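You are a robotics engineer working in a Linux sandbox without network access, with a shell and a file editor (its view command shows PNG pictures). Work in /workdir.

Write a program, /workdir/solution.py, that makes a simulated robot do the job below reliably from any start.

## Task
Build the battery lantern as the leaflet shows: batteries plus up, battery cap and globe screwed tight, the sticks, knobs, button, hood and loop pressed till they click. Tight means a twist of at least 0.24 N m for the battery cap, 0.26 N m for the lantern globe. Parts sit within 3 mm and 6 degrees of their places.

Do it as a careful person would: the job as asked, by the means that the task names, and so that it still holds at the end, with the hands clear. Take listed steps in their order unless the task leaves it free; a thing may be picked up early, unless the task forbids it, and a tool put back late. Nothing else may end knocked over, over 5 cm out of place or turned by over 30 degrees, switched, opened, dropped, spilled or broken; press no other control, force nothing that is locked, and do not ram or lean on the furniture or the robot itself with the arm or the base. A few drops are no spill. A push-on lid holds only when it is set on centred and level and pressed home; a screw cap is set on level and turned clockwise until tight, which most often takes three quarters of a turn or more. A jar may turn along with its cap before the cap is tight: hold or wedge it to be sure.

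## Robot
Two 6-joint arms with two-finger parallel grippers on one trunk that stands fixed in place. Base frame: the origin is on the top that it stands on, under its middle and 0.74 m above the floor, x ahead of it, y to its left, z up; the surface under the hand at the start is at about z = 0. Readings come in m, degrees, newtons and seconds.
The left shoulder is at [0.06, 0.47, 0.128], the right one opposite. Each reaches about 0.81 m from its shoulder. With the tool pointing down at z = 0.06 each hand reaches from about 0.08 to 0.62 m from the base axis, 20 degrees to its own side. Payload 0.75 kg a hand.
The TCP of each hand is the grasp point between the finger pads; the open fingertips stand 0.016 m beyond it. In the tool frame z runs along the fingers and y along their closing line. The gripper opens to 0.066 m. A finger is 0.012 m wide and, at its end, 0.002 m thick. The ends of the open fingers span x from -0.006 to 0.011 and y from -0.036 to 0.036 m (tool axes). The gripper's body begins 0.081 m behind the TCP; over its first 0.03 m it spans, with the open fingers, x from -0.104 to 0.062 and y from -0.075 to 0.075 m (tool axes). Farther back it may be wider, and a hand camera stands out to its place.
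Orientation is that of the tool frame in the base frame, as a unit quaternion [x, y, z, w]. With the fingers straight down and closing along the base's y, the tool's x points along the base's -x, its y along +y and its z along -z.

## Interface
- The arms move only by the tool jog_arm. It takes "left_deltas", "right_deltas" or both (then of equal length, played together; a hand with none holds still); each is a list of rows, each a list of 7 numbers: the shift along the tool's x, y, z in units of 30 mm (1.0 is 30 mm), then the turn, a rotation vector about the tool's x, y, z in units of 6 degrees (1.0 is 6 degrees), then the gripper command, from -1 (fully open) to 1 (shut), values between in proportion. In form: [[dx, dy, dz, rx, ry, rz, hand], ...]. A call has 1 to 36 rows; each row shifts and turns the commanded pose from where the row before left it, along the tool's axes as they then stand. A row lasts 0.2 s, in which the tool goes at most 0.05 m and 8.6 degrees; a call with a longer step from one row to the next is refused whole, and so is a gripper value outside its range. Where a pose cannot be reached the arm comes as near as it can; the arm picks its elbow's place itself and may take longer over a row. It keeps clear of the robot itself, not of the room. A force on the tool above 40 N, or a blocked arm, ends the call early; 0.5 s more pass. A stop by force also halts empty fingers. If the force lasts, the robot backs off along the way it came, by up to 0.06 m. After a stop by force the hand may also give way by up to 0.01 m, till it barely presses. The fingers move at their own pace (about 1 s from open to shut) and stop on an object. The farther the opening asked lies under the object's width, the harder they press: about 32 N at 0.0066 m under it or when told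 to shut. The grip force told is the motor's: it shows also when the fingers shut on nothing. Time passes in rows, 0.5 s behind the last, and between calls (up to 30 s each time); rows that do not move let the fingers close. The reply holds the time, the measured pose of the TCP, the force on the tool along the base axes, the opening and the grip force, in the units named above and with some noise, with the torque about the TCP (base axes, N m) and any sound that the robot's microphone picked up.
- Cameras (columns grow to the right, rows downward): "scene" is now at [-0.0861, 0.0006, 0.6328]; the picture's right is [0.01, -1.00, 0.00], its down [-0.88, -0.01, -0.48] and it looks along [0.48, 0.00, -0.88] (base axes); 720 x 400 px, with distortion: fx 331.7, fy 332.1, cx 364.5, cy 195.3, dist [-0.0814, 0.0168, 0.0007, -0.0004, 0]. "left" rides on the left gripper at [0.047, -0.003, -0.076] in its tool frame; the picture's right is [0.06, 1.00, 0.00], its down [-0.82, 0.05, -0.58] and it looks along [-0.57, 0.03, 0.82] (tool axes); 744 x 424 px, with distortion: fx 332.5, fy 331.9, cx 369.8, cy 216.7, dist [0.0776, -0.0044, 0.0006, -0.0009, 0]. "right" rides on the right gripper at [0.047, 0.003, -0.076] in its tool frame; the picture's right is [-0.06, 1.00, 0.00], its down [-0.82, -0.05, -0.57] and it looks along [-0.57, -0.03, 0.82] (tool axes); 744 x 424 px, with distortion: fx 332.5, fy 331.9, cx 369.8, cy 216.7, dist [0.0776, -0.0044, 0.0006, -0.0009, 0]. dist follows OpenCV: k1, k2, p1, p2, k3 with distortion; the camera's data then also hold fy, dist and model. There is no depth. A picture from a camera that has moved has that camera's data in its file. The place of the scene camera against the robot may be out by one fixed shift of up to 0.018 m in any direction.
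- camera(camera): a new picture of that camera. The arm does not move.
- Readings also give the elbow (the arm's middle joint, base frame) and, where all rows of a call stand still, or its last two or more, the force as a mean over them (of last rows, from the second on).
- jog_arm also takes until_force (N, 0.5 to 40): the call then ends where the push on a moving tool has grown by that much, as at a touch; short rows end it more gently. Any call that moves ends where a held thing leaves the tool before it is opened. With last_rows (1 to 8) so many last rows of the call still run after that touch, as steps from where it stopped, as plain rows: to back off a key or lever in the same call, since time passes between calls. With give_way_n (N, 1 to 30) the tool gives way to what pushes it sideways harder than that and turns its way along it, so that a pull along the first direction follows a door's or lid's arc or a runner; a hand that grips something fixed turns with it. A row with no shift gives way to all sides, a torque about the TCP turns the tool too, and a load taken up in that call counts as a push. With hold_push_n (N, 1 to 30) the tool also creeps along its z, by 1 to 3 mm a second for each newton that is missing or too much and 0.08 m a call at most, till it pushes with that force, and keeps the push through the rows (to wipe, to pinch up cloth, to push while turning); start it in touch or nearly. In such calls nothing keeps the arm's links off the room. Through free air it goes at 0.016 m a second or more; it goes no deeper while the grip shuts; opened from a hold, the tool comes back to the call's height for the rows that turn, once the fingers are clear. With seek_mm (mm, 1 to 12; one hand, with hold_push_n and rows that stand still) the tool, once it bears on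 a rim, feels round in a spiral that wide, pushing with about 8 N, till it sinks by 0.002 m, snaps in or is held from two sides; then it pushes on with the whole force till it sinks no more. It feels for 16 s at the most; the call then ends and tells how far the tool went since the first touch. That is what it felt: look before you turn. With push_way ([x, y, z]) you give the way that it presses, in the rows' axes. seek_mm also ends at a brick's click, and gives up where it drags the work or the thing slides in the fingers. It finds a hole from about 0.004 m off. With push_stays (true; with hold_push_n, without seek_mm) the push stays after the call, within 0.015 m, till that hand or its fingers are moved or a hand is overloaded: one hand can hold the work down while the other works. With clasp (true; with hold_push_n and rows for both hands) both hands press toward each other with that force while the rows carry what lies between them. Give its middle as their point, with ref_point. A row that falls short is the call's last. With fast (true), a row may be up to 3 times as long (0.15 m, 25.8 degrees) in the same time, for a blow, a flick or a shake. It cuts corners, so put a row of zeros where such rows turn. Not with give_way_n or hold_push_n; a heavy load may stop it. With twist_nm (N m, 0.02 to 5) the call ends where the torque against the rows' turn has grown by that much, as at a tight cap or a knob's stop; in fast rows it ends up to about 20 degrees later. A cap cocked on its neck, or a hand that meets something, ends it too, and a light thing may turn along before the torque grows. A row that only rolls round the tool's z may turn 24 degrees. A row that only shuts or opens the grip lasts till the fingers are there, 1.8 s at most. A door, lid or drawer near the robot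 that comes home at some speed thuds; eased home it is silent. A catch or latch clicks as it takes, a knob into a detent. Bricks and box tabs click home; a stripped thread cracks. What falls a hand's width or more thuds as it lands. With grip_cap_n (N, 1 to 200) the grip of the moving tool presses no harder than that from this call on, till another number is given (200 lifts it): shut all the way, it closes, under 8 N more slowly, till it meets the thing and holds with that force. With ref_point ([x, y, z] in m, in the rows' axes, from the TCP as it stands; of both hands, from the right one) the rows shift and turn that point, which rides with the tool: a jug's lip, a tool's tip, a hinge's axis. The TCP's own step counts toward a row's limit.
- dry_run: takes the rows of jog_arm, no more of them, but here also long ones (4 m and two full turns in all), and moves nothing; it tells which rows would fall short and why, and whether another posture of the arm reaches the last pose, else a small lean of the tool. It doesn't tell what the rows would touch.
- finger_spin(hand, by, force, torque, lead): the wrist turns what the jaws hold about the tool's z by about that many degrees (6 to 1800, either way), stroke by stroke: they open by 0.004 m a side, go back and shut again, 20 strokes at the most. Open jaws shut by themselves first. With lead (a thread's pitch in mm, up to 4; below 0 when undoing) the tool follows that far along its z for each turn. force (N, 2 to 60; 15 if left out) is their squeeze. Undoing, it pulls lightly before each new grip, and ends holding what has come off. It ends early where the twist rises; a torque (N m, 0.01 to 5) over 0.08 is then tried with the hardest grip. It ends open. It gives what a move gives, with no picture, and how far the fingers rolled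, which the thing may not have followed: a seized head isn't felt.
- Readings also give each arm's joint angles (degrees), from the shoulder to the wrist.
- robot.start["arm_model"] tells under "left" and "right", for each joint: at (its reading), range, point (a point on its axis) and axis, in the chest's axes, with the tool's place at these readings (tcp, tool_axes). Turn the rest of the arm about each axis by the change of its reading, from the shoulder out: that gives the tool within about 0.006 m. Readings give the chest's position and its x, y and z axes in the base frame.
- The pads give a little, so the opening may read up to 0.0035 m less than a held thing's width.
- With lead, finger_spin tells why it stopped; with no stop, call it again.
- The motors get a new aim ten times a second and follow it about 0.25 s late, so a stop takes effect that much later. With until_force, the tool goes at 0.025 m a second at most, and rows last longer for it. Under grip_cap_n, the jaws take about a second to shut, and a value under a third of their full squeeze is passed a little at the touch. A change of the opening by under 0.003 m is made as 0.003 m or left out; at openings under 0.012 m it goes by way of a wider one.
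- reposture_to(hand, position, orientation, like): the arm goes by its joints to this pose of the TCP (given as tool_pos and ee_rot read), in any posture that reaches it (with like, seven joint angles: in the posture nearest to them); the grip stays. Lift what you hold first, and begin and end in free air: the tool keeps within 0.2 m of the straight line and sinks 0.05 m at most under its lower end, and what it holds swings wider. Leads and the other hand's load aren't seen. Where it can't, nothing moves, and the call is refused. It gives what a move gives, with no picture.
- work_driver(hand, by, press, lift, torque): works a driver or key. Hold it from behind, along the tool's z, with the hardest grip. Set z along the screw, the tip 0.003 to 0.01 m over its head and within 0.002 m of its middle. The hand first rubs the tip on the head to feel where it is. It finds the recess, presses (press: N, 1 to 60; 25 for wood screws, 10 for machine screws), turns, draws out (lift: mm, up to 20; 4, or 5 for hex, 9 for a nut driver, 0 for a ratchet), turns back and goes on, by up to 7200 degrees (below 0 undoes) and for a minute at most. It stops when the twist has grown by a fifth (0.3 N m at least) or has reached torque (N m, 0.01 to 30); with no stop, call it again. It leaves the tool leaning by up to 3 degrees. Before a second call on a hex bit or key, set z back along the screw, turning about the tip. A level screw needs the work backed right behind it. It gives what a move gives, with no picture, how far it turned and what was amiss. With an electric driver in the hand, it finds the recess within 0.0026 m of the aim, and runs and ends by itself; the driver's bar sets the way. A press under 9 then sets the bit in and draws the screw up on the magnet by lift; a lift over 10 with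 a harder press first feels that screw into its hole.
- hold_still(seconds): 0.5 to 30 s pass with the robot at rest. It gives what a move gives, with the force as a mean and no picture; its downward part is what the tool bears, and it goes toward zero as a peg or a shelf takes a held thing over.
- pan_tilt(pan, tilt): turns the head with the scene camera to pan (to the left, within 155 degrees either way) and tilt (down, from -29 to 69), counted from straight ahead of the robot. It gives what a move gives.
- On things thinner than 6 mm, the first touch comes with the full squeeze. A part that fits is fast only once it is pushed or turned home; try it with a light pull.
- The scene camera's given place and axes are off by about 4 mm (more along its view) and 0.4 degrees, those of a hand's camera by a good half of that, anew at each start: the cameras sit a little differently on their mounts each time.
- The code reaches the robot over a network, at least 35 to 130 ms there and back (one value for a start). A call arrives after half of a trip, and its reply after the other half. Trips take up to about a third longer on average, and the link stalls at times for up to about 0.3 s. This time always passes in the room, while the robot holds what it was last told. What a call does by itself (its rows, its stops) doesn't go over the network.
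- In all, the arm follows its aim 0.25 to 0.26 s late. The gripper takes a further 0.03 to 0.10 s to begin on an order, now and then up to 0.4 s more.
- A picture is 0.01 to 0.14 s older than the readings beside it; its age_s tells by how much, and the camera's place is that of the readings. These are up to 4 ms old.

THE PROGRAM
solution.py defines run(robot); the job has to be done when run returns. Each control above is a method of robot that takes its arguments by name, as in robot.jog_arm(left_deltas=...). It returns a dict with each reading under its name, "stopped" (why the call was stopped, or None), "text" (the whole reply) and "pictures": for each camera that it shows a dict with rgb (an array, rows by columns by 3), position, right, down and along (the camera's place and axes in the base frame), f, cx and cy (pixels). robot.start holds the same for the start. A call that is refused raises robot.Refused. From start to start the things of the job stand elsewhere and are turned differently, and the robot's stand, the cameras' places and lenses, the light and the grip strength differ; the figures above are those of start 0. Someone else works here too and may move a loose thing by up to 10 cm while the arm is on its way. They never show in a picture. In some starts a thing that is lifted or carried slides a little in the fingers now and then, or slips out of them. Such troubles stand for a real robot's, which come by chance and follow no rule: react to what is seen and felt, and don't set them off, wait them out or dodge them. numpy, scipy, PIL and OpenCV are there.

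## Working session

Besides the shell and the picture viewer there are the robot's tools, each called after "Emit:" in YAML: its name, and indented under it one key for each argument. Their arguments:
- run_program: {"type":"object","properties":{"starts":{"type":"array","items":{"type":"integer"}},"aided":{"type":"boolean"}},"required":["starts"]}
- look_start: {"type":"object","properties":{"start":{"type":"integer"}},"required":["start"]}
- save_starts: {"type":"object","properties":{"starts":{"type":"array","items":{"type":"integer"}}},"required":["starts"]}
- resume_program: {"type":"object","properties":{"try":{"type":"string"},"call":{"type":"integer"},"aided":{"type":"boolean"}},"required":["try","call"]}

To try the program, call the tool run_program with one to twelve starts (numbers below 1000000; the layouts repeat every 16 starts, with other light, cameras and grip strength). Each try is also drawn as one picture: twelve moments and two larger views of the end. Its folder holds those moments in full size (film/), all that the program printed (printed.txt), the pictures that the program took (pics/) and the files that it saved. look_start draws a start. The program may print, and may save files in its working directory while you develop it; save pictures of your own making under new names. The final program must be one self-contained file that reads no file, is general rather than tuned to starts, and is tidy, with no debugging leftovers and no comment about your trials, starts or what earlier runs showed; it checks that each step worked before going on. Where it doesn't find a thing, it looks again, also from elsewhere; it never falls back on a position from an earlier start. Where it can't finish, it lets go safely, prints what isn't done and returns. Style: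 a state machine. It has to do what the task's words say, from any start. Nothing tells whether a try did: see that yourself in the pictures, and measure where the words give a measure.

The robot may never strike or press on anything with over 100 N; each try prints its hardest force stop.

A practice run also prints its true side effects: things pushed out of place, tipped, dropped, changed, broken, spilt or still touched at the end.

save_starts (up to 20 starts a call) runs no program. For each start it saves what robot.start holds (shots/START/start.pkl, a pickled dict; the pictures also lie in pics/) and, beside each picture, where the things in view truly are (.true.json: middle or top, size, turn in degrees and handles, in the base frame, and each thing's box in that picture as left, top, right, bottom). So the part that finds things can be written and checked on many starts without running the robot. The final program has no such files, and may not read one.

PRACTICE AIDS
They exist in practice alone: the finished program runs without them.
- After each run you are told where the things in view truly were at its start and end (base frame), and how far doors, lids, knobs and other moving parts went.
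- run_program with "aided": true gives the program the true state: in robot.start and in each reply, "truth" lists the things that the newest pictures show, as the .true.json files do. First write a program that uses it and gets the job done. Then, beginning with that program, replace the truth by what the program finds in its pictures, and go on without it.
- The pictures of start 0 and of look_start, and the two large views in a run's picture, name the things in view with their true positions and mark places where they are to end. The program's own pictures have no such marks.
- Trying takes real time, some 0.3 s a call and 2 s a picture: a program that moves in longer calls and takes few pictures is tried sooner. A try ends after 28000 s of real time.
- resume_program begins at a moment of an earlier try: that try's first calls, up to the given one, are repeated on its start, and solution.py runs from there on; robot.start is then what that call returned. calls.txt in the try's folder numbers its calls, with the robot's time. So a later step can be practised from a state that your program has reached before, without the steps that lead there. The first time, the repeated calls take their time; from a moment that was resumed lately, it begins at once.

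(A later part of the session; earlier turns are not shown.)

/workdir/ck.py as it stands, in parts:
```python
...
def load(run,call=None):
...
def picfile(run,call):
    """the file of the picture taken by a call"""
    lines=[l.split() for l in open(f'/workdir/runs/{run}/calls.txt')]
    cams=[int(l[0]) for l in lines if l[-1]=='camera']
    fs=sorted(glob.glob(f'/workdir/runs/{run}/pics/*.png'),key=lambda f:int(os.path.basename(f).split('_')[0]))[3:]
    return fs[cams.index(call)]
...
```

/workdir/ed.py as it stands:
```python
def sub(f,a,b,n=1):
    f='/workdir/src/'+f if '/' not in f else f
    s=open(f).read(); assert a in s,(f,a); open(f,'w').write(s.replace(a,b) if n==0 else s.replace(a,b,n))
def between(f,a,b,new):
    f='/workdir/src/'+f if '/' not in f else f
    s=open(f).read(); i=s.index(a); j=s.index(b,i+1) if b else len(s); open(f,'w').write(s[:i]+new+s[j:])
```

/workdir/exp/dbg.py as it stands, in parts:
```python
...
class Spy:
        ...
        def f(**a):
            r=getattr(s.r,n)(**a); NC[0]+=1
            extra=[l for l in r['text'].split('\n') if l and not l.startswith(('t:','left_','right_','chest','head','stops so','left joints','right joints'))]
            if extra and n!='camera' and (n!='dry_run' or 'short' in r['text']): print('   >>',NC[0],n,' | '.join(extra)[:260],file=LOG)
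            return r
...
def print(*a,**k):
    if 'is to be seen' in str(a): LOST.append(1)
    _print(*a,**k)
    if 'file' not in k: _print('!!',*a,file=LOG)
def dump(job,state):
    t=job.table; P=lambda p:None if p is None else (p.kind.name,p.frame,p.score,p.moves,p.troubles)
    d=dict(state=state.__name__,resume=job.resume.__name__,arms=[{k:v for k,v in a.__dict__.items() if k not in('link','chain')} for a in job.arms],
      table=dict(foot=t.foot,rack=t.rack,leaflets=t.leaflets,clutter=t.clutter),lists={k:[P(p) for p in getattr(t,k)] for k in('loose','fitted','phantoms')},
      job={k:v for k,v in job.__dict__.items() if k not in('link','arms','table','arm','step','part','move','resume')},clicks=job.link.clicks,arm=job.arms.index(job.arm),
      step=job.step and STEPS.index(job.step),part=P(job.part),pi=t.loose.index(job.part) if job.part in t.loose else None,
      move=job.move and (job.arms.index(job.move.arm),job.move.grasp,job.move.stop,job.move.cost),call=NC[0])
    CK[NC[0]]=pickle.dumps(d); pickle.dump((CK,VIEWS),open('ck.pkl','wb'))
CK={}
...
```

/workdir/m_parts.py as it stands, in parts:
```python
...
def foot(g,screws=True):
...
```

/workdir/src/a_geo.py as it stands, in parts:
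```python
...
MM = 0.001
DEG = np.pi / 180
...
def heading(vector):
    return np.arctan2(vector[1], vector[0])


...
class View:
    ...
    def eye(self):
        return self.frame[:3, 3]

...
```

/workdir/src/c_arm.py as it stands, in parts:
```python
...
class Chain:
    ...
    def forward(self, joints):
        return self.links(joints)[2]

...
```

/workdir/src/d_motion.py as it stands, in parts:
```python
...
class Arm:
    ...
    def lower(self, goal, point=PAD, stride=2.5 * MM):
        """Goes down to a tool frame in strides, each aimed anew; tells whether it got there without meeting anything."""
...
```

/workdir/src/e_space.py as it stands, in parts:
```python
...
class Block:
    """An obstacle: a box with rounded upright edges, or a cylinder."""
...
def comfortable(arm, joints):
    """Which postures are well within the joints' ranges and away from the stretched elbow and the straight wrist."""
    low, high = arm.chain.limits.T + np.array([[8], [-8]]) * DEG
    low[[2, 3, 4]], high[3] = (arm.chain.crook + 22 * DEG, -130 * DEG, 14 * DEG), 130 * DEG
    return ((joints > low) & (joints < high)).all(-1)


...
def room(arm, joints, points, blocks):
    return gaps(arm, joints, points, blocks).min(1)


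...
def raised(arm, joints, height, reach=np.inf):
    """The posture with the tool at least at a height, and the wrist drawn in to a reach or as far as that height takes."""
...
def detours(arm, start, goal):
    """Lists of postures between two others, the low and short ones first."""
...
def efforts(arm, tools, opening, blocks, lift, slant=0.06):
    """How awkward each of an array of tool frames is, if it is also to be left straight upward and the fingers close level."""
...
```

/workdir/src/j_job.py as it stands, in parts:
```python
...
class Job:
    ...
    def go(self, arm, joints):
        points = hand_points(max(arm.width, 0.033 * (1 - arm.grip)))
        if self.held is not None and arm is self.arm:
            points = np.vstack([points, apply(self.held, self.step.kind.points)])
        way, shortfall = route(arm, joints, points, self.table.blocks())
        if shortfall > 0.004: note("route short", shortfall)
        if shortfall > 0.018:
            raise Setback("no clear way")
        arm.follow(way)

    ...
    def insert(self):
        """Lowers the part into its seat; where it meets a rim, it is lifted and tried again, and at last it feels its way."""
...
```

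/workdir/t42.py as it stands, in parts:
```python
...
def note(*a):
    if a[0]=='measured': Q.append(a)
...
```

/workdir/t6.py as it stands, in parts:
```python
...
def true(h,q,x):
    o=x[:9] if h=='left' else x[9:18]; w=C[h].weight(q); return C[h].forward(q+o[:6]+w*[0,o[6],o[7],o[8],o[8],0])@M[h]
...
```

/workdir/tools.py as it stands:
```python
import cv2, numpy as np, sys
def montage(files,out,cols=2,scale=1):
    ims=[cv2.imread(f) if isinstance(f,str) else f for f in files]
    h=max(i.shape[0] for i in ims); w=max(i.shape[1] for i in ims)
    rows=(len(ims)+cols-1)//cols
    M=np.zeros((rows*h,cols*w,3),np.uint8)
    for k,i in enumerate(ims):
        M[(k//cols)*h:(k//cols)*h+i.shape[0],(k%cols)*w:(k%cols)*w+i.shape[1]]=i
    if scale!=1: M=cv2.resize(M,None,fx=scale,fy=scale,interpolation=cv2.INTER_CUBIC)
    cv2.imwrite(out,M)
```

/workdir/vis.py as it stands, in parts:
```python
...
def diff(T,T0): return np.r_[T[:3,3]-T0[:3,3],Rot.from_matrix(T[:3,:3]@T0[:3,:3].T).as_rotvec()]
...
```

```bash
cd /workdir && sed -n 251,540p src/j_job.py; cat exp/dbg.py exp/x3.py exp/x4.py ck.py ed.py lg.sh
```

```text
                chart.crop()
                table.track(chart, np.inf)
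                table.discover(chart, [part for part in table.phantoms if part.troubles > 1], 0.5)
                if self.wanted():
                    return self.inspect
        raise Setback(f"no {self.step.kind.name} is to be seen")

    def inspect(self):
        """Looks at the part from close by, with the arm that is likely to take it."""
        part = self.part = self.wanted()
        guesses = moves(self.table, self.step, part, self.seat, 1)
        self.arm = guesses[0].arm if guesses else min(self.arms, key=lambda arm: np.linalg.norm(arm.chain.shoulder - part.middle))
        near = self.arm.joints_for(part.frame @ guesses[0].grasp) if guesses else self.arm.joints
        solids = self.table.solids(part) + self.table.screens()
        for _ in range(2):
            view = self.peer(self.arm, part.middle, 0.15 + part.kind.height / 3, near, solids)
            if view and self.table.confirm(part, view, self.arm):
                return self.plan
            near = near + [0, 0, 0, 0, 0, -1.6 * np.sign(near[5])]
        note("not there", part.kind.name, part.middle, part.score)
        self.table.reject(part)
        return self.survey

    def plan(self):
        part = self.part
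        for move in moves(self.table, self.step, part, self.seat):
            grasp = part.frame @ move.grasp
            if move.arm.reaches(move.arm.joints_for(np.array([shifted(grasp, UP * height) for height in (0.05, 0)]))):
                self.move, self.arm = move, move.arm
                note("plan", move.arm.side, "pitch", np.arctan2(move.grasp[2, 0], -move.grasp[2, 2]) / DEG, "cost", move.cost, "at", part.middle, part.lying, None if move.stop is None else move.stop[:3, 3])
                self.park(but=self.arm)
                return self.take
        part.troubles += 1
        raise Setback(f"no way to take the {part.kind.name}")

    def take(self):
        arm, part, kind = self.arm, self.part, self.step.kind
        opening, tool = kind.opening, part.frame @ self.move.grasp
        over = apply(part.frame, kind.points)[:, 2].max() - apply(tool, hand_points(opening))[:, 2].min() + 0.01
        arm.grip = 1 - opening / 0.033
        self.go(arm, arm.joints_for(shifted(tool, UP * over)))
        arm.settle(shifted(tool, UP * over), 1.5 * MM, 3 * MM, tries=2)
        view = arm.look()
        view.screens += self.table.solids(part)
        fit = max((Fit(kind.shape, view, part.frame, resting_spread(part, 3), search=reach) for reach in (0, 25)), key=lambda fit: fit.quality)
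        note("hover", fit.quality, fit.count, show(change_between(fit.frame, part.frame)), fit.frame[:3, 3] * 1e3)
        part.troubles += 1
        if fit.quality < 0.7 * kind.sharpness and fit.count > 15:
            raise Setback(f"the {kind.name} is no longer there")
        tool, part.frame = follower(part.frame, fit.frame) @ tool, fit.frame
        arm.settle(shifted(tool, UP * over), 2 * MM, 4 * MM, tries=2)
        if not arm.lower(shifted(tool, UP * 2 * MM), stride=10 * MM) and arm.tool[2, 3] > tool[2, 3] + 4 * MM:
            raise Setback("something is in the fingers' way")
        arm.settle(tool, 1 * MM, 1.2 * MM, tries=3)
        note("at grasp", show(change_between(arm.tool, tool)), arm.droop / DEG)
        arm.open_to(0)
        note("width", arm.width)
        if abs(arm.width + 1.2 * MM - kind.width) > min(3 * MM, 0.6 * kind.width):
            self.let_go(opening, tool[2, 3] + over - 0.02)
            raise Setback(f"the fingers missed the {kind.name}")
        self.held = clamped(kind, inverse(arm.tool) @ part.frame)
        self.table.loose.remove(part)
        arm.rise(0.035)
        self.lookout, self.sharpness, self.tries = arm.joints, 0, 0
        self.clicks, self.tight, self.slipped = self.link.clicks, False, False
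        return self.review

    def review(self):
        """Sees how the part sits in the fingers, against the plain table."""
        self.reviewed = self.sharpness > 0
        if self.reviewed:
            self.go(self.arm, self.lookout)
        self.sharpness = self.see_held(self.arm.look(), widely=True)
        if not self.holding:
            raise Setback(f"the {self.step.kind.name} is not in the fingers")
        return self.aim if self.move.stop is None else self.put_down

    def laying_tool(self):
        """A tool frame that leaves the held part on the bare table: in a true rest if that can be, else leaning or just over it."""
        arm, kind, blocks = self.arm, self.step.kind, self.table.blocks()
        nearby = list(table_rests(kind, free_spots(self.table, self.part, [arm.tool[:3, 3]])))
        for lean, gap in ((0, 0), (0, 4), (8, 0), (-8, 0), (20, 4), (-20, 4), (45, 10), (-45, 10), (90, 20), (-90, 20)):
            for rests in ([] if self.move.stop is None else [self.move.stop[None]]) + nearby:
                tools = pose(None, UP * gap * MM) @ laying_tools(kind, self.held, rests, lean * DEG)
                costs = efforts(arm, tools, kind.opening, blocks, 0.03, 0.45)
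                for index in np.argsort(costs)[:4]:
                    if np.isfinite(costs[index]) and arm.reaches(arm.joints_for(np.array([shifted(tools[index], UP * 0.03), tools[index]]))):
                        note("laying", lean, gap, costs[index])
                        return tools[index]
        raise Setback(f"no place to put the {kind.name} down")

    def put_down(self):
        """Leaves the held part on the table, for a new grip."""
        arm, part, tool = self.arm, self.part, self.laying_tool()
        self.go(arm, arm.joints_for(shifted(tool, UP * 0.022)))
        if arm.lower(shifted(tool, UP * 5 * MM), stride=9 * MM):
            arm.lower(shifted(tool, -UP * 1.5 * MM))
        part.frame, part.moves, part.troubles, part.score = tool @ self.held, part.moves + 1, 0, 1
        part.frame = settled(part)
        note("put down", show(change_between(arm.tool, tool)), part.middle)
        self.table.loose.append(part)
        self.let_go(part.kind.opening, apply(part.frame, part.kind.points)[:, 2].max())
        return self.survey if self.setbacks < PATIENCE else self.finish

    # ---- fitting it

    def aim(self):
        """Brings the part over its seat and measures both in one picture."""
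        arm, step, blocks = self.arm, self.step, self.table.blocks()
        tools = self.seat @ step.turns @ inverse(self.held)
        costs = efforts(arm, pose(None, UP * step.proud) @ tools, step.opening, blocks, step.clear - step.proud + 0.012, 0.3)
        if not np.isfinite(costs.min()):
            raise Setback(f"the {step.kind.name} cannot be set on in this grip")
        self.goal, planned = tools[costs.argmin()], self.held
        posts = np.array([shifted(self.place_of(step.clear + 0.012), self.goal[:3, 1] * side * step.peek) for side in (-1, 1)])
        post = posts[efforts(arm, posts, arm.width, blocks, 0, 1).argmin()]
        self.go(arm, arm.joints_for(post))
        arm.settle(post, 2 * MM, 2 * MM, tries=2)
        view = arm.look()
        if self.see_held(view) < 0.72 * self.sharpness and not self.reviewed:
            return self.review
        target = self.see_seat(view) @ inverse(self.seat) @ self.goal @ planned
        self.goal = follower(self.goal @ self.held, target) @ self.goal
        if step.peek:
            arm.slide(self.place_of(step.clear + 0.012))
        return self.hook if step.fastening == "hook" else self.insert

    def insert(self):
        """Lowers the part into its seat; where it meets a rim, it is lifted and tried again, and at last it feels its way."""
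        arm, step, bottom = self.arm, self.step, self.held[:3, 3]
        for feeling in (False, False, step.kind is not STICK or self.tries > 0):
            arm.slide(self.place_of(step.clear + 4.5 * MM))
            arm.settle(self.place_of(step.clear + 4.5 * MM), 0.7 * MM, 2 * MM, bottom, tries=3)
            note("over seat", show(change_between(arm.tool @ self.held, self.goal @ self.held)), arm.droop / DEG)
            stages = ((step.clear - 3 * MM, 2.5 * MM), (step.home + 4 * MM, 8 * MM), (step.proud - 1.5 * MM, 2.5 * MM))
            if not all(arm.lower(self.place_of(height), bottom, stride) for height, stride in stages):
                if feeling and self.miss(self.goal, bottom)[1] > step.home:
                    arm.seek(7)
                    arm.lower(self.place_of(step.proud - 1.5 * MM), bottom)
            note("set on", feeling, show(change_between(arm.tool @ self.held, self.goal @ self.held)), arm.read("force"))
            aside, over = self.miss(self.goal, bottom)
            if aside < 3.5 * MM and over < step.home or self.clicked:
                return self.push if step.fastening == "click" and step.kind is not LOOP else self.release
        return self.back_off

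    def back_off(self):
        """Lifts the part out again, for a new look at it."""
        self.arm.rise(max(self.step.clear + 0.012 - self.miss(self.goal, self.held[:3, 3])[1], 0.005))
        self.tries += 1
        if self.tries > 2:
            raise Setback(f"the {self.step.kind.name} does not go in")
        return self.review

    def hook(self):
        """Hooks the ring's low, far side over the neck, draws it up to the neck, and lowers and levels it there."""
        arm, middle, away = self.arm, self.held[:3, 3], -unit(self.goal[:3, 1] * [1, 1, 0])
        tool = self.place_of(self.step.clear)
        arm.slide(shifted(tool, UP * 8 * MM + away * 2 * MM))
        arm.settle(shifted(tool, UP * 8 * MM + away * 2 * MM), point=middle)
        arm.slide(shifted(tool, -UP * 2 * MM + away * 2 * MM), touching=True)
        for sink in (3 * MM, 4.5 * MM, 6 * MM):
            arm.press(shifted(tool, -UP * sink), -2 * UP - 1.5 * away, middle)
            note("hooked", show(change_between(arm.tool @ self.held, self.goal @ self.held)), arm.read("force"))
        pads = apply(arm.tool, PAD)
        arm.slide(pose(turn(np.cross(away, UP) * 4 * DEG), pads + 0.8 * MM * (UP + away)) @ shifted(arm.tool, -pads), touching=True)
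        note("levelled", show(change_between(arm.tool @ self.held, self.goal @ self.held)), arm.read("force"))
        return self.release

    def push(self):
        """Presses the part home in the fingers. One that neither clicks nor slides in them is not in its seat."""
        self.bear_down(self.goal, self.held[:3, 3])
        aside, over = self.miss(self.goal, self.held[:3, 3])
        note("eased", aside * 1e3, over * 1e3, self.arm.read("force"))
        return self.release if self.clicked or aside < 4.5 * MM and (over < 0 or self.tries > 0) else self.back_off

    def release(self):
        step = self.step
        self.expect_in_seat()
        self.let_go(step.opening, self.seat[2, 3] + step.proud + step.kind.height)
        return self.examine

    def expect_in_seat(self):
        self.part.frame, self.tries, self.resume = shifted(self.seat, UP * self.step.proud), 0, self.examine
        self.table.loose.append(self.part)

    def examine(self):
        """Sees how the part sits on the lantern, if need be also from the side, and what it still needs."""
        arm, step, kind = self.arm, self.step, self.step.kind
        arm.open_to(0.066)
        for sideways in (False, True):
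            view = self.peer(arm, apply(self.seat, kind.middle), 0.15 + kind.height / 3, arm.joints, pitches=(-10, -25)) if sideways else arm.look()
            seen = self.see_fitted(view) if view else None
            if seen is not None:
                self.part.frame = self.seat @ seen
                aside, over, lean = np.linalg.norm(seen[:2, 3]), seen[2, 3], np.arccos(min(seen[2, 2], 1))
                done = step.fastening in ("drop", "hook") or self.tight or self.tries > 2
                if done and aside < 3 * MM and over < 4 * MM and lean < 6 * DEG:
                    return self.record
                if aside < 3.5 * MM and over < step.home + 2 * MM and self.tries <= 2 and not self.clicked and (sideways or not done):
                    self.tries += 1
                    return self.screw if step.fastening == "screw" else self.poke
            if self.clicked:
                return self.record
        if seen is None:
            self.table.loose.remove(self.part)
        self.resume, self.scent = self.survey, self.seat[:3, 3] * [1, 1, 0]
        raise Setback(f"the {kind.name} is not in its seat")

    def poke(self):
        """Presses the part home with the fingertips; the loop is first turned across the foot."""
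        step, kind = self.step, self.step.kind
        opening, crown = CROWNS.get(kind, (0, kind.height))
        sitting = inverse(self.seat) @ self.part.frame
        over, yaw = max(sitting[2, 3], step.proud), (heading(sitting[:3, 0]) + np.pi / 2) % np.pi - np.pi / 2
        leans = [pose(lean, UP * crown - lean @ TIPS) for lean in (turn([0, pitch * DEG, 0]) @ DOWN for pitch in range(-20, 21, 10))]
        turns = pose(turn(UP * yaw)) @ spins(4)[1::2] if kind is LOOP else spins(24)
        height = over + kind.height - crown + 0.014
        tool = self.hover((turns[:, None] @ leans).reshape(-1, 4, 4), max(opening, 0.012), height)
        arm = self.arm
        arm.open_to(opening + 0.02 * (kind is LOOP))
        arm.lower(shifted(tool, UP * (over + 4 * MM)), TIPS, 6 * MM)
        if kind is LOOP:
            arm.open_to(opening)
            tool = pose(turn(-UP * yaw), apply(tool, TIPS)) @ shifted(tool, -apply(tool, TIPS))
            arm.slide(shifted(tool, UP * (over + 4 * MM)))
        if not arm.lower(shifted(tool, -UP * 4 * MM), TIPS) and self.miss(tool, TIPS)[1] < over + 5 * MM:
            if kind is LOOP:
                arm.open_to(0)
            self.bear_down(tool, TIPS, PUSHES if step.fastening == "click" else PUSHES[:1])
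        note("poked", show(change_between(arm.tool, tool)))
        self.let_go(opening + 0.02 * (kind is LOOP), self.seat[2, 3] + over + kind.height)
        return self.examine

    def screw(self):
        """Turns the part until the twist rises, in short goes, with the hand set back on its axis for each."""
        step, rolled, stops = self.step, 0, 0
        over = step.proud if self.tries == 1 else np.clip(self.part.frame[2, 3] - self.seat[2, 3], 0, step.proud)
        tool = self.hover(spins(24) @ pose(DOWN, UP * (step.kind.height - 0.014 + over)), 0.066, 0.038)
        arm = self.arm
        while stops < 2 and rolled < 1500:
            level = shifted(tool, -UP * min(rolled / 360 * 3 * MM, over))
            arm.slide(level)
            arm.settle(level, tries=4)
            reply = self.link.call("finger_spin", hand=arm.side, by=200, lead=3, torque=TIGHT_TWIST)
            note("spin", reply["fingers rolled"], reply["strokes"], show(change_between(arm.tool, level)), arm.width)
            arm.forget()
            arm.open_to(0.066)
            rolled += reply["fingers rolled"]
            stops = stops + 1 if "twist" in reply["text"] else 0
        self.tight = stops == 2
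        self.let_go(0.066, self.seat[2, 3] + step.kind.height)
        return self.examine

    def record(self):
        """Counts the part as fitted."""
        part, fastening = self.part, self.step.fastening
        if fastening == "click" and not self.clicked or fastening == "screw" and not self.tight:
            print(f"The {part.kind.name} is in its seat, but it was not felt to {'click' if fastening == 'click' else 'tighten'}.")
        spin = heading((inverse(self.seat) @ part.frame)[:3, 0]) if part.kind is CAP else 0
        part.frame = inverse(self.table.foot) @ self.seat @ pose(turn(UP * spin))
        self.table.loose.remove(part)
        self.table.fitted.append(part)
        self.resume = self.survey
        return self.choose

    # ---- endings

    def recover(self):
        """Gets the hand free and, if it still holds a part, leaves that on the table."""
        arm = self.arm
        if self.holding:
            arm.rise(0.03)
            self.move.stop = None
            return self.put_down
        if self.held is not None:
            self.held, self.slipped, self.scent = None, True, arm.tool[:3, 3] * [1, 1, 0]
            if np.linalg.norm((self.scent - self.seat[:3, 3])[:2]) < 0.07:
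                self.expect_in_seat()
        arm.open_to(min(arm.width + 0.008, 0.066))
        arm.untangle(parking(arm))
        arm.rise(0.05)
        return self.resume if self.setbacks < PATIENCE else self.finish

    def finish(self):
        self.park()
        return None


def run(robot):
    Job(robot).run()
import pickle,time,sys,types,os
np.set_printoptions(suppress=True,precision=2,linewidth=200)
LOG=open('log.txt','w',buffering=1)
def show(x): return np.round(np.asarray(x)*[1e3,1e3,1e3,57.296,57.296,57.296],1)
def note(*a): print('  ',*[round(float(x),4 if abs(x)<.1 else 2) if isinstance(x,(float,np.floating)) else x for x in a],file=LOG)
NC=[0]; VIEWS=[]
class Spy:
    def __init__(s,r): s.r=r; s.start=r.start; s.Refused=r.Refused
    def __getattr__(s,n):
        def f(**a):
            r=getattr(s.r,n)(**a); NC[0]+=1
            extra=[l for l in r['text'].split('\n') if l and not l.startswith(('t:','left_','right_','chest','head','stops so','left joints','right joints'))]
            if extra and n!='camera' and (n!='dry_run' or 'short' in r['text']): print('   >>',NC[0],n,' | '.join(extra)[:260],file=LOG)
            return r
        return f
_look=Arm.look
def look(self):
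    v=_look(self); VIEWS.append(dict(call=NC[0],side=self.side,frame=v.frame,tool=v.tool,width=self.width)); print('   [pic',NC[0],']',file=LOG); return v
Arm.look=look
_print=print
LOST=[]
def print(*a,**k):
    if 'is to be seen' in str(a): LOST.append(1)
    _print(*a,**k)
    if 'file' not in k: _print('!!',*a,file=LOG)
def dump(job,state):
    t=job.table; P=lambda p:None if p is None else (p.kind.name,p.frame,p.score,p.moves,p.troubles)
    d=dict(state=state.__name__,resume=job.resume.__name__,arms=[{k:v for k,v in a.__dict__.items() if k not in('link','chain')} for a in job.arms],
      table=dict(foot=t.foot,rack=t.rack,leaflets=t.leaflets,clutter=t.clutter),lists={k:[P(p) for p in getattr(t,k)] for k in('loose','fitted','phantoms')},
      job={k:v for k,v in job.__dict__.items() if k not in('link','arms','table','arm','step','part','move','resume')},clicks=job.link.clicks,arm=job.arms.index(job.arm),
      step=job.step and STEPS.index(job.step),part=P(job.part),pi=t.loose.index(job.part) if job.part in t.loose else None,
      move=job.move and (job.arms.index(job.move.arm),job.move.grasp,job.move.stop,job.move.cost),call=NC[0])
    CK[NC[0]]=pickle.dumps(d); pickle.dump((CK,VIEWS),open('ck.pkl','wb'))
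CK={}
def trace(job,state):
    print(f'{NC[0]} t={job.link.state["t"]:.0f} cpu={time.process_time():.0f} {state.__name__} {job.step.kind.name if job.step else ""}',file=LOG); dump(job,state)
    if STOP and STOP(job,state) or LOST: raise SystemExit
STOP=None
def restore(robot,path,call):
    d=pickle.loads(pickle.load(open(path,'rb'))[0][call]); st=pickle.load(open('/workdir/shots/0/start.pkl','rb')); real=robot.start
    robot.start={**st,**{k:v for k,v in real.items() if k!='pictures'}}; job=Job(robot); K={k.name:k for k in KINDS}; NC[0]=call
    def P(p):
        if p is None: return None
        q=Part(K[p[0]],p[1],p[2]); q.moves,q.troubles=p[3:]; return q
    for a,x in zip(job.arms,d['arms']): a.__dict__.update(x)
    job.table.__dict__.update(d['table']); job.__dict__.update(d['job']); job.link.clicks=d['clicks']
    for k,v in d['lists'].items(): setattr(job.table,k,[P(p) for p in v])
    job.arm=job.arms[d['arm']]; job.step=None if d['step'] is None else STEPS[d['step']]; job.part=P(d['part']) if d['pi'] is None else job.table.loose[d['pi']]
    job.move=d['move'] and Move(job.arms[d['move'][0]],*d['move'][1:]); job.resume=getattr(job,d.get('resume','survey'))
    if job.step and job.held is not None and job.step.kind not in (CAP,LOOP): job.held=squared(job.held)
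    return job,getattr(job,d['state'])
def pick(t):
    T=lambda r,c:[float(l.split()[1]) for l in open(f'/workdir/runs/{r}/calls.txt') if l.split()[0]==str(c)][0]
    r,c=min(RESUME,key=lambda x:abs(T(*x)-t)); note('resumed',r,c,T(r,c),t); return f'/workdir/runs/{r}/ck.pkl',c
def run(robot):
    robot=Spy(robot); job,state=(Job(robot),None) if not RESUME else restore(robot,*pick(robot.start['t']))
    try: job.run(state)
    except SystemExit: pass
    except Exception:
        import traceback; traceback.print_exc(file=LOG); _print(traceback.format_exc()[-600:])
RESUME=None
RESUME=[('026_start37',392),('026_start18',396),('026_start39',695)]
STOP=lambda job,state: job.step is not None and job.step.kind is REFLECTOR or job.setbacks>3
STOP=lambda job,state: job.setbacks>4
import pickle,types,numpy as np,glob,os,sys,json,cv2
from lib import *
def load(run,call=None):
    CK,V=pickle.load(open(f'/workdir/runs/{run}/ck.pkl','rb'))
    call=max(CK) if call is None else max(c for c in CK if c<=call)
    d=pickle.loads(CK[call]); st=pickle.load(open('/workdir/shots/0/start.pkl','rb'))
    robot=types.SimpleNamespace(start=st,Refused=Exception); job=Job(robot); K={k.name:k for k in KINDS}
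    def P(p):
        if p is None: return None
        q=Part(K[p[0]],p[1],p[2]); q.moves,q.troubles=p[3:5]; return q
    for a,x in zip(job.arms,d['arms']): a.__dict__.update(x)
    job.table.__dict__.update(d['table']); job.__dict__.update(d['job'])
    for k,v in d['lists'].items(): setattr(job.table,k,[P(p) for p in v])
    job.arm=job.arms[d['arm']]; job.step=None if d['step'] is None else STEPS[d['step']]; job.part=P(d['part']) if d['pi'] is None else job.table.loose[d['pi']]
    job.move=d['move'] and Move(job.arms[d['move'][0]],*d['move'][1:]); job.state=d['state']; job.call=call
    return job,V
def picfile(run,call):
    """the file of the picture taken by a call"""
    lines=[l.split() for l in open(f'/workdir/runs/{run}/calls.txt')]
    cams=[int(l[0]) for l in lines if l[-1]=='camera']
    fs=sorted(glob.glob(f'/workdir/runs/{run}/pics/*.png'),key=lambda f:int(os.path.basename(f).split('_')[0]))[3:]
    return fs[cams.index(call)]
def view_of(run,call,V=None):
    f=picfile(run,call); j=json.load(open(f[:-4]+'.json')); j['rgb']=cv2.imread(f)[...,::-1]; v=View(j)
    for x in V or []:
        if x['call']==call: v.frame,v.tool=x['frame'],x['tool']; v.screens=finger_screens(x['width'],v.tool); v.opening=x['width']
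    return v
def pics(run,calls,out='/workdir/tmp/m.png',cols=2,scale=0.7,box=None):
    ims=[cv2.imread(picfile(run,c)) for c in calls]
    ims=[(255*(i/255.)**0.7).astype(np.uint8) for i in ims]
    if box: ims=[i[box[1]:box[3],box[0]:box[2]] for i in ims]
    montage(ims,out,cols,scale)
def sub(f,a,b,n=1):
    f='/workdir/src/'+f if '/' not in f else f
    s=open(f).read(); assert a in s,(f,a); open(f,'w').write(s.replace(a,b) if n==0 else s.replace(a,b,n))
def between(f,a,b,new):
    f='/workdir/src/'+f if '/' not in f else f
    s=open(f).read(); i=s.index(a); j=s.index(b,i+1) if b else len(s); open(f,'w').write(s[:i]+new+s[j:])
#!/bin/bash
# lg.sh RUN [from-pattern]: compact log
cut -c1-170 runs/$1/log.txt | grep -v '\[pic' | grep -v ' survey \| choose \| inspect \| release ' | sed -n "/${2:-.}/,\$p"
```

```bash
cd /workdir && cat lib.py | head -60; cat build.py; ls runs | wc -l; grep -h -B0 "left the tool\|not in the fingers" runs/*/log.txt | cut -c1-110 | sed 's/[0-9.]\+//g' | sort | uniq -c | sort -rn | head -20
for r in runs/0[12]*_* runs/03*; do [ -f $r/log.txt ] && awk -v R=$r '/^[0-9]+ t=/{s=$4" "$5" "$6} /^!! Setback.*(left the tool|not in the fingers)/{print s}' $r/log.txt; done | sort | uniq -c
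```

```text
import glob,pickle,json,sys
for _f in sorted(glob.glob('/workdir/src/*.py')): exec(compile(open(_f).read(),_f,'exec'))
exec(open('/workdir/dev_vis.py').read())
from tools import montage
np.set_printoptions(suppress=True,precision=3,linewidth=170)
def toolT(s,h): return pose(Rotation.from_quat(s[h+'_ee_rot']).as_matrix(),s[h+'_tool_pos'])
import glob,sys
parts=[open(f).read() for f in sorted(glob.glob('/workdir/src/*.py'))]
for f in sys.argv[1:]: parts.append(open(f).read())
open('/workdir/solution.py','w').write('\n'.join(p.rstrip('\n')+'\n' for p in parts))
71
     12 --
      4 !! Setback in aim: stopped in row  (left hand): the held thing left the tool; the commanded pose is now the m
      4    >>  jog_arm heard: thud | stopped in row  (left hand): the held thing left the tool; the commanded pose
      3    >>  jog_arm stopped in row  (left hand): the held thing left the tool; the commanded pose is now the m
      2 !! Setback in review: stopped in row  (left hand): the held thing left the tool; the commanded pose is now t
      1 !! Setback in take: stopped in row  (right hand): the held thing left the tool; the commanded pose is now the
      1 !! Setback in put_down: stopped in row  (left hand): the held thing left the tool; the commanded pose is now 
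      1 !! Setback in put_down: stopped in row  (left hand): the held thing left the tool; the commanded pose is now
      1 !! Setback in insert: stopped in row  (left hand): the held thing left the tool; the commanded pose is now th
      1 !! Setback in aim: stopped in row  (right hand): the held thing left the tool; the commanded pose is now the 
      1 !! Setback in aim: stopped in row  (right hand): the held thing left the tool; the commanded pose is now the
      1 !! Setback in aim: stopped in row  (left hand): the held thing left the tool; the commanded pose is now the 
      1    >>  jog_arm stopped in row  (right hand): the held thing left the tool; the commanded pose is now the m
      1    >>  jog_arm stopped in row  (right hand): the held thing left the tool; the commanded pose is now the 
      1    >>  jog_arm stopped in row  (left hand): the held thing left the tool; the commanded pose is now the mea
      1    >>  jog_arm stopped in row  (left hand): the held thing left the tool; the commanded pose is now the me
      1    >>  jog_arm heard: thud | stopped in row  (right hand): the held thing left the tool; the commanded pos
      1    >>  jog_arm heard: thud | stopped in row  (left hand): the held thing left the tool; the commanded pos
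      3 aim battery 
      2 aim globe 
      1 aim led stick
      1 aim seal ring
      1 insert black knob
      1 put_down battery 
      1 put_down carry loop
      1 review battery 
      1 review led stick
      1 take seal ring
```

```bash
cd /workdir && for c in 58:802 49:667 49:677 59:734 60:82 60:87 60:104 60:686 52:722 48:542; do r=${c%:*}; n=${c#*:}; echo "== $c"; grep -A4 "^$n t=" runs/031_start$r/log.txt | cut -c1-150; done; ls exp | tr '\n' ' '; ls t*.py | tr '\n' ' '
```

```text
== 58:802
802 t=1374 cpu=149 put_down carry loop
   laying 0 0 0.45
   route short 0.0167
   >> 804 jog_arm stopped in row 29 (left hand): the held thing left the tool; the commanded pose is now the measured one
!! Setback in put_down: stopped in row 29 (left hand): the held thing left the tool; the commanded pose is now the measured one
== 49:667
667 t=1128 cpu=105 take carry loop
   route short 0.005
   [pic 670 ]
   hover 0.86 118 [ 0.2 -0.5  0.5  0.   0.7  0. ] [ 113.27 -105.3    11.13]
      v [ 0.   0.7 16.2] [-0.4  0.  -0.9]
== 49:677
677 t=1145 cpu=108 aim carry loop
   route short 0.0134
   [pic 682 ]
   held 0.84 106 [-0.1  0.1  0.   0.2 -0.5 -0.2] 0.0167
   seat 0.44 493 [ 1.3  0.5 -0.2  0.2  0.2  0.3] [0.08 0.16 0.23]
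== 59:734
734 t=1148 cpu=107 aim led stick
   route short 0.0125
   [pic 738 ]
   held 0.82 66 [ 0.4  0.  -0.4  0.  -0.3 -0. ] 0.0105
   seat 0.65 268 [-0.8  0.2 -0.1 -0.  -0.4 -0. ] [0.12 0.09 0.27]
== 60:82
82 t=158 cpu=26 take red button
   route short 0.0189
!! Setback in take: no clear way
82 t=158 cpu=26 recover red button
85 t=164 cpu=26 survey red button
87 t=166 cpu=27 inspect red button
   route short 0.0126
   [pic 90 ]
== 60:87
87 t=166 cpu=27 inspect red button
   route short 0.0126
   [pic 90 ]
90 t=173 cpu=28 plan red button
   plan left pitch -10.0 cost 2.23 at [0.55 0.18 0.01] False None
== 60:104
104 t=189 cpu=29 aim red button
   route short 0.022
!! Setback in aim: no clear way
104 t=189 cpu=31 recover red button
105 t=193 cpu=31 put_down red button
   laying 0 0 0.37
      v [-0.5 -1.6 16.5] [0.1 0.  0. ]
      v [ 0.6 -1.5  8. ] [-0.1  0.3 -0.1]
== 60:686
686 t=1116 cpu=129 take globe
   route short 0.0072
   [pic 689 ]
   hover 0.3 222 [-0.9 -0.2  0.3 -0.3  0.  -0.5] [ 319.46 -158.48   27.46]
      v [-0.7 -0.7 32.5] [-0.5  0.5  0. ]
== 52:722
722 t=1160 cpu=108 aim carry loop
   route short 0.0051
   [pic 725 ]
   held 0.81 116 [ 1.9 -0.  -0.4  6.1  1.2 -2.1] 0.0172
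   seat 0.8 254 [-2.1 -1.6 -0.2  0.4 -0.3 -0.1] [0.11 0.1  0.28]
== 48:542
542 t=891 cpu=85 aim led stick
   route short 0.0049
   [pic 546 ]
   held 0.71 60 [-0.   0.3 -0.2 -0.2 -0.2  0.1] 0.0105
   seat 0.62 508 [ 0.   0.5 -0.1 -0.2  0.1  0.4] [0.07 0.07 0.22]
base.py dbg.py e1.py e2.py e3.py e4.py e5.py e6.py e7.py x1.py x2.py x3.py x4.py t1.py t10.py t11.py t12.py t13.py t2.py t20.py t21.py t22.py t23.py t24.py t25.py t26.py t27.py t28.py t29.py t3.py t30.py t31.py t32.py t33.py t34.py t35.py t36.py t37.py t38.py t39.py t4.py t40.py t41.py t42.py t43.py t44.py t45.py t5.py t6.py t7.py t8.py t9.py tools.py 
```

```bash
cd /workdir && cat > t46.py <<'EOF'
# collect route problems from checkpoints
import lib,ck
from ck import *
class Got(Exception): pass
def fake(job):
    st=dict(job.link.state); job.link.state=st
    for a in job.arms:
        m=a.aim+a.droop; T=a.chain.forward(m)
        st[a.side+'_tool_pos']=T[:3,3]; st[a.side+'_ee_rot']=Rotation.from_matrix(T[:3,:3]).as_quat()
        st[a.side+'_width']=job.step.kind.width if job.held is not None and a is job.arm else 0.033*(1-a.grip)
        a.reaches=lambda p:True
def problem(run,call):
    job,V=load(run,call); fake(job)
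    def rt(arm,goal,points,blocks,*a): raise Got((arm,goal,points,blocks))
    old=lib.route; lib.route=rt; lib.note=lambda *a:None; lib.show=lambda x:x
    try: getattr(job,job.state)()
    except Got as g: return job.state+' '+job.step.kind.name,g.args[0]
    except Exception as e: return None
    finally: lib.route=old
if __name__=='__main__':
    out=[]
    for r in sorted(glob.glob('runs/031_*')):
        r=r[5:]; CK,_=pickle.load(open(f'runs/{r}/ck.pkl','rb'))
        for c,b in CK.items():
            if pickle.loads(b)['state'] in('take','aim','put_down','survey'):
                p=problem(r,c)
                if p:
                    name,(arm,goal,points,blocks)=p
                    out.append((r[-2:],c,name,arm.side,arm.joints,goal,points,[(b.back,b.radius,b.low,b.high,b.half) for b in blocks]))
    pickle.dump(out,open('tmp/routes.pkl','wb')); print(len(out))
EOF
time python t46.py
```

```text
609
real	0m14.552s
user	0m13.645s
sys	0m0.951s
```

```bash
cd /workdir && python - <<'EOF'
from ed import *
between('e_space.py','def detours(','def efforts(','''def detours(arm, start, goal):
    """Lists of postures between two others, the low and short ones first."""
    yield []
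    levels = arm.chain.forward(np.array([start, goal]))[:, 2, 3]
    for height in (0.06, 0.09, 0.12, 0.15, 0.19, 0.23, 0.29):
        first, last = ([raised(arm, joints, level) for level in (low + 0.035, height) if low < level <= height]
                       for joints, low in zip((start, goal), levels))
        yield first + last[::-1]
        for reach in (0.38, 0.27) if abs(goal - start)[0] > 0.25 else ():
            yield first + [raised(arm, joints, height, reach) for joints in (start, goal)] + last[::-1]


def route(arm, goal, points, blocks, margin=0.022):
    """Joint angles that lead to the goal by the roomiest way found, or None if there is no clear way.

    Where an end has little room, the way may rise from it, but it has to gain room as it goes aside or turns.
    """
    start, chance = arm.joints, np.random.default_rng(0)
    ends = room(arm, np.array([start, goal]), points, blocks) - 2 * MM

    def judged(vias):
        """How far a way falls short of the room that is wanted, and of the room that is needed; and the way."""
        corners = [start, *vias, goal]
        if vias and not comfortable(arm, np.array(vias)).all():
            return np.inf, np.inf, vias
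        dense = np.vstack([np.linspace(a, b, int(abs(b - a) @ [30, 30, 20, 12, 12, 6]) + 2) for a, b in zip(corners, corners[1:])])
        tools = arm.chain.forward(dense)
        changes = tools[:, None] - tools[[0, -1]]
        aside = np.linalg.norm(changes[..., :2, 3], axis=2) + 0.03 * np.linalg.norm(changes[..., :3, :3], axis=(2, 3))
        wanted, spare = (ends + 0.3 * aside).min(1), room(arm, dense, points, blocks)
        return (np.minimum(wanted, margin) - spare).max(), (np.minimum(wanted - 4 * MM, 0.4 * margin) - spare).max(), vias

    best = np.inf, np.inf, []
    for vias in detours(arm, start, goal):
        if best[0] > 1 * MM:
            best = min(best, judged(vias), key=lambda way: way[0] + 0.5 * MM * len(way[2]))
    for _ in range(400):
        if best[0] > 4 * MM:
            corners = [start, *best[2], goal]
            index, new = chance.integers(1, len(corners)), chance.random() < 0.3
            if new or index == len(corners) - 1:
                corners.insert(index, corners[index - 1] + chance.random() * (corners[index] - corners[index - 1]))
            corners[index] = corners[index] + chance.normal(0, [1, 1, 1, 1, 1, 2]) * chance.choice([0.03, 0.1, 0.3])
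            best = min(best, judged(corners[1:-1]), key=lambda way: way[0] + 1 * MM * len(way[2]))
    if best[0] > 0.004: note("route short", best[0], best[1])
    return best[2] + [goal] if best[1] < 0 else None


''')
EOF
cat > t47.py <<'EOF'
import lib,time,types
from ck import *
R=pickle.load(open('tmp/routes.pkl','rb'))
job,_=load('031_start58',802)
N=[]
lib.note=lambda *a:N.append(a)
def B(t):
    b=Block(np.eye(4),*t[1:4],t[4]); b.back=t[0]; return b
tot=0;L=0
for run,c,name,side,start,goal,points,blocks in R:
    arm=types.SimpleNamespace(chain=[a for a in job.arms if a.side==side][0].chain,joints=start)
    N.clear(); t=time.process_time(); blocks=[B(b) for b in blocks]; w=lib.route(arm,goal,points,blocks); t=time.process_time()-t; tot+=t
    if w is not None: L+=np.linalg.norm(np.diff(arm.chain.forward(np.array([start]+w))[:,:3,3],axis=0),axis=1).sum()
    if N or w is None or t>1: print(run,c,name,side,'t %.1f'%t,None if w is None else len(w),np.array(N[0][1:])*1e3 if N else '',room(arm,np.array([start,goal]),points,blocks)*1e3)
print(tot,L/len(R))
EOF
python t47.py
```

```text
48 542 aim led stick left t 1.3 3  [26.134  8.952]
48 580 aim led stick left t 1.4 3  [25.678  8.952]
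49 667 take carry loop right t 2.8 5  [20.49  10.805]
49 677 aim carry loop right t 1.1 3  [ 9.953 12.962]
51 657 aim led stick left t 1.5 7  [34.142  9.102]
54 487 aim led stick right t 1.2 4  [23.765  9.09 ]
54 529 aim led stick right t 1.2 5  [20.097  8.951]
58 559 aim led stick left t 1.4 7  [29.041  9.023]
58 802 put_down carry loop left t 4.4 6  [12.222 12.04 ]
59 734 aim led stick left t 3.5 5  [35.083  8.963]
60 697 aim globe left t 1.2 5  [18.906 24.304]
83.70013549600003 0.3018362612196708
```

```bash
cd /workdir && cat > t48.py <<'EOF'
import lib,t46,time
from t46 import *
for run,call,state in (('031_start60',82,'take'),('031_start60',87,'inspect'),('031_start60',104,'aim')):
    job,V=load(run,call); fake(job)
    def rt(arm,goal,points,blocks,*a): raise Got((arm,goal,points,blocks))
    old=lib.route; lib.route=rt; lib.note=print; lib.show=lambda x:x
    try: getattr(job,state)()
    except Got as g:
        arm,goal,points,blocks=g.args[0]; t=time.time(); w=old(arm,goal,points,blocks)
        print(run,call,time.time()-t,room(arm,np.array([arm.joints,goal]),points,blocks),None if w is None else arm.chain.forward(np.array([arm.joints]+w))[:,:3,3])
    lib.route=old
print(job.table.leaflets, job.table.foot[:3,3])
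EOF
python t48.py; python - <<'EOF'
import json,glob
for s in (0,9,12):
    j=json.load(open(glob.glob(f'/workdir/shots/{s}/pics/*scene*.true.json')[0]))
    print(s,[ (t if isinstance(j,list) else (t,j[t])) for t in j if 'leaf' in str(t).lower() or 'insert' in str(t).lower()])
EOF
```

```text
031_start60 82 0.13902616500854492 [0.013 0.013] [[0.494 0.193 0.077]
 [0.489 0.367 0.233]
 [0.545 0.2   0.115]
 [0.551 0.175 0.041]]
031_start60 87 1.3821840286254883 [0.04 0.02] [[0.299 0.521 0.242]
 [0.469 0.272 0.53 ]
 [0.552 0.198 0.109]
 [0.551 0.2   0.072]]
031_start60 104 1.5106749534606934 [0.014 0.013] [[ 0.554  0.175  0.052]
 [ 0.582  0.208  0.103]
 [ 0.586  0.225  0.127]
 [ 0.48   0.236  0.303]
 [ 0.161 -0.005  0.29 ]
 [ 0.178 -0.08   0.101]
 [ 0.178 -0.08   0.066]]
[(array([[ 0.994, -0.114,  0.   ,  0.418],
       [ 0.114,  0.994,  0.   , -0.094],
       [ 0.   ,  0.   ,  1.   ,  0.   ],
       [ 0.   ,  0.   ,  0.   ,  1.   ]]), np.float64(0.21136698818306682)), (array([[ 1.   ,  0.006,  0.   ,  0.381],
       [-0.006,  1.   ,  0.   ,  0.689],
       [ 0.   ,  0.   ,  1.   ,  0.   ],
       [ 0.   ,  0.   ,  0.   ,  1.   ]]), np.float64(0.16700298970581526))] [ 0.218 -0.079  0.   ]
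0 []
9 []
12 []
```

```bash
cd /workdir && python - <<'EOF'
from ed import *
sub('j_job.py','''        way, shortfall = route(arm, joints, points, self.table.blocks())
        if shortfall > 0.004: note("route short", shortfall)
        if shortfall > 0.018:
''','''        way = route(arm, joints, points, self.table.blocks())
        if way is None:
''')
EOF
grep -n "pan_tilt" runs/031_start57/calls.txt runs/031_start48/calls.txt | head -20; python - <<'EOF'
from ck import *
for s in (48,49,51,52,54,56,57,58,59,60,61,63):
    job,V=load(f'031_start{s}',60)
    print(s,job.table.foot[:2,3],round(heading(job.table.foot[:3,0])/DEG),[(f[:2,3].round(3),round(heading(f[:3,0])/DEG),round(h,3)) for f,h in job.table.leaflets])
EOF
```

```text
runs/031_start57/calls.txt:3:3 5.1 s pan_tilt
runs/031_start57/calls.txt:145:145 234.6 s pan_tilt
runs/031_start57/calls.txt:147:147 237.3 s pan_tilt
runs/031_start57/calls.txt:247:247 380.5 s pan_tilt
runs/031_start48/calls.txt:3:3 7.9 s pan_tilt
runs/031_start48/calls.txt:660:660 1082.7 s pan_tilt
runs/031_start48/calls.txt:662:662 1087.0 s pan_tilt
48 [ 0.318 -0.028] 0 [(array([0.485, 0.037]), 0, np.float64(0.209)), (array([0.478, 0.656]), 0, np.float64(0.08))]
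49 [ 0.219 -0.031] 0 [(array([ 0.414, -0.067]), 3, np.float64(0.211)), (array([0.381, 0.67 ]), 0, np.float64(0.092))]
51 [ 0.311 -0.031] 0 [(array([ 0.527, -0.026]), 1, np.float64(0.209)), (array([0.472, 0.641]), 1, np.float64(0.074))]
52 [0.316 0.071] 0 [(array([0.515, 0.023]), 4, np.float64(0.209))]
54 [ 0.315 -0.128] 0 [(array([ 0.524, -0.074]), 3, np.float64(0.208)), (array([0.468, 0.561]), 1, np.float64(0.091))]
56 [0.263 0.021] 0 [(array([0.471, 0.031]), 0, np.float64(0.21)), (array([0.415, 0.714]), 0, np.float64(0.091))]
57 [ 0.211 -0.183] 0 [(array([ 0.43, -0.19]), -2, np.float64(0.209)), (array([0.368, 0.627]), 0, np.float64(0.214))]
58 [ 0.317 -0.027] 0 [(array([0.601, 0.723]), 0, np.float64(0.068)), (array([0.524, 0.058]), 6, np.float64(0.212)), (array([0.477, 0.65 ]), 0, np.float64(0.083))]
59 [ 0.273 -0.13 ] 0 [(array([ 0.49 , -0.087]), -3, np.float64(0.211)), (array([0.43 , 0.563]), 0, np.float64(0.091))]
60 [ 0.218 -0.079] 0 [(array([ 0.418, -0.094]), 7, np.float64(0.211)), (array([0.381, 0.689]), 0, np.float64(0.167))]
61 [0.326 0.067] 0 [(array([ 0.507, -0.01 ]), 2, np.float64(0.21))]
63 [ 0.315 -0.029] 0 [(array([0.475, 0.643]), 2, np.float64(0.073)), (array([ 0.472, -0.011]), 3, np.float64(0.191))]
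```

```bash
cd /workdir && python - <<'EOF'
from ck import *
L=[l.split() for l in open('runs/031_start48/calls.txt')]
print([l[0] for l in L[655:680] if l[-1]=='camera'])
ims=[cv2.imread(picfile('031_start48',c)) for c in (4,659,661,663)]+[cv2.imread(picfile('031_start57',c)) for c in (4,146)]
montage(ims,'tmp/m.png',2,1.0)
EOF
```

```text
['659', '661', '663', '666', '669', '672', '675', '678']
```

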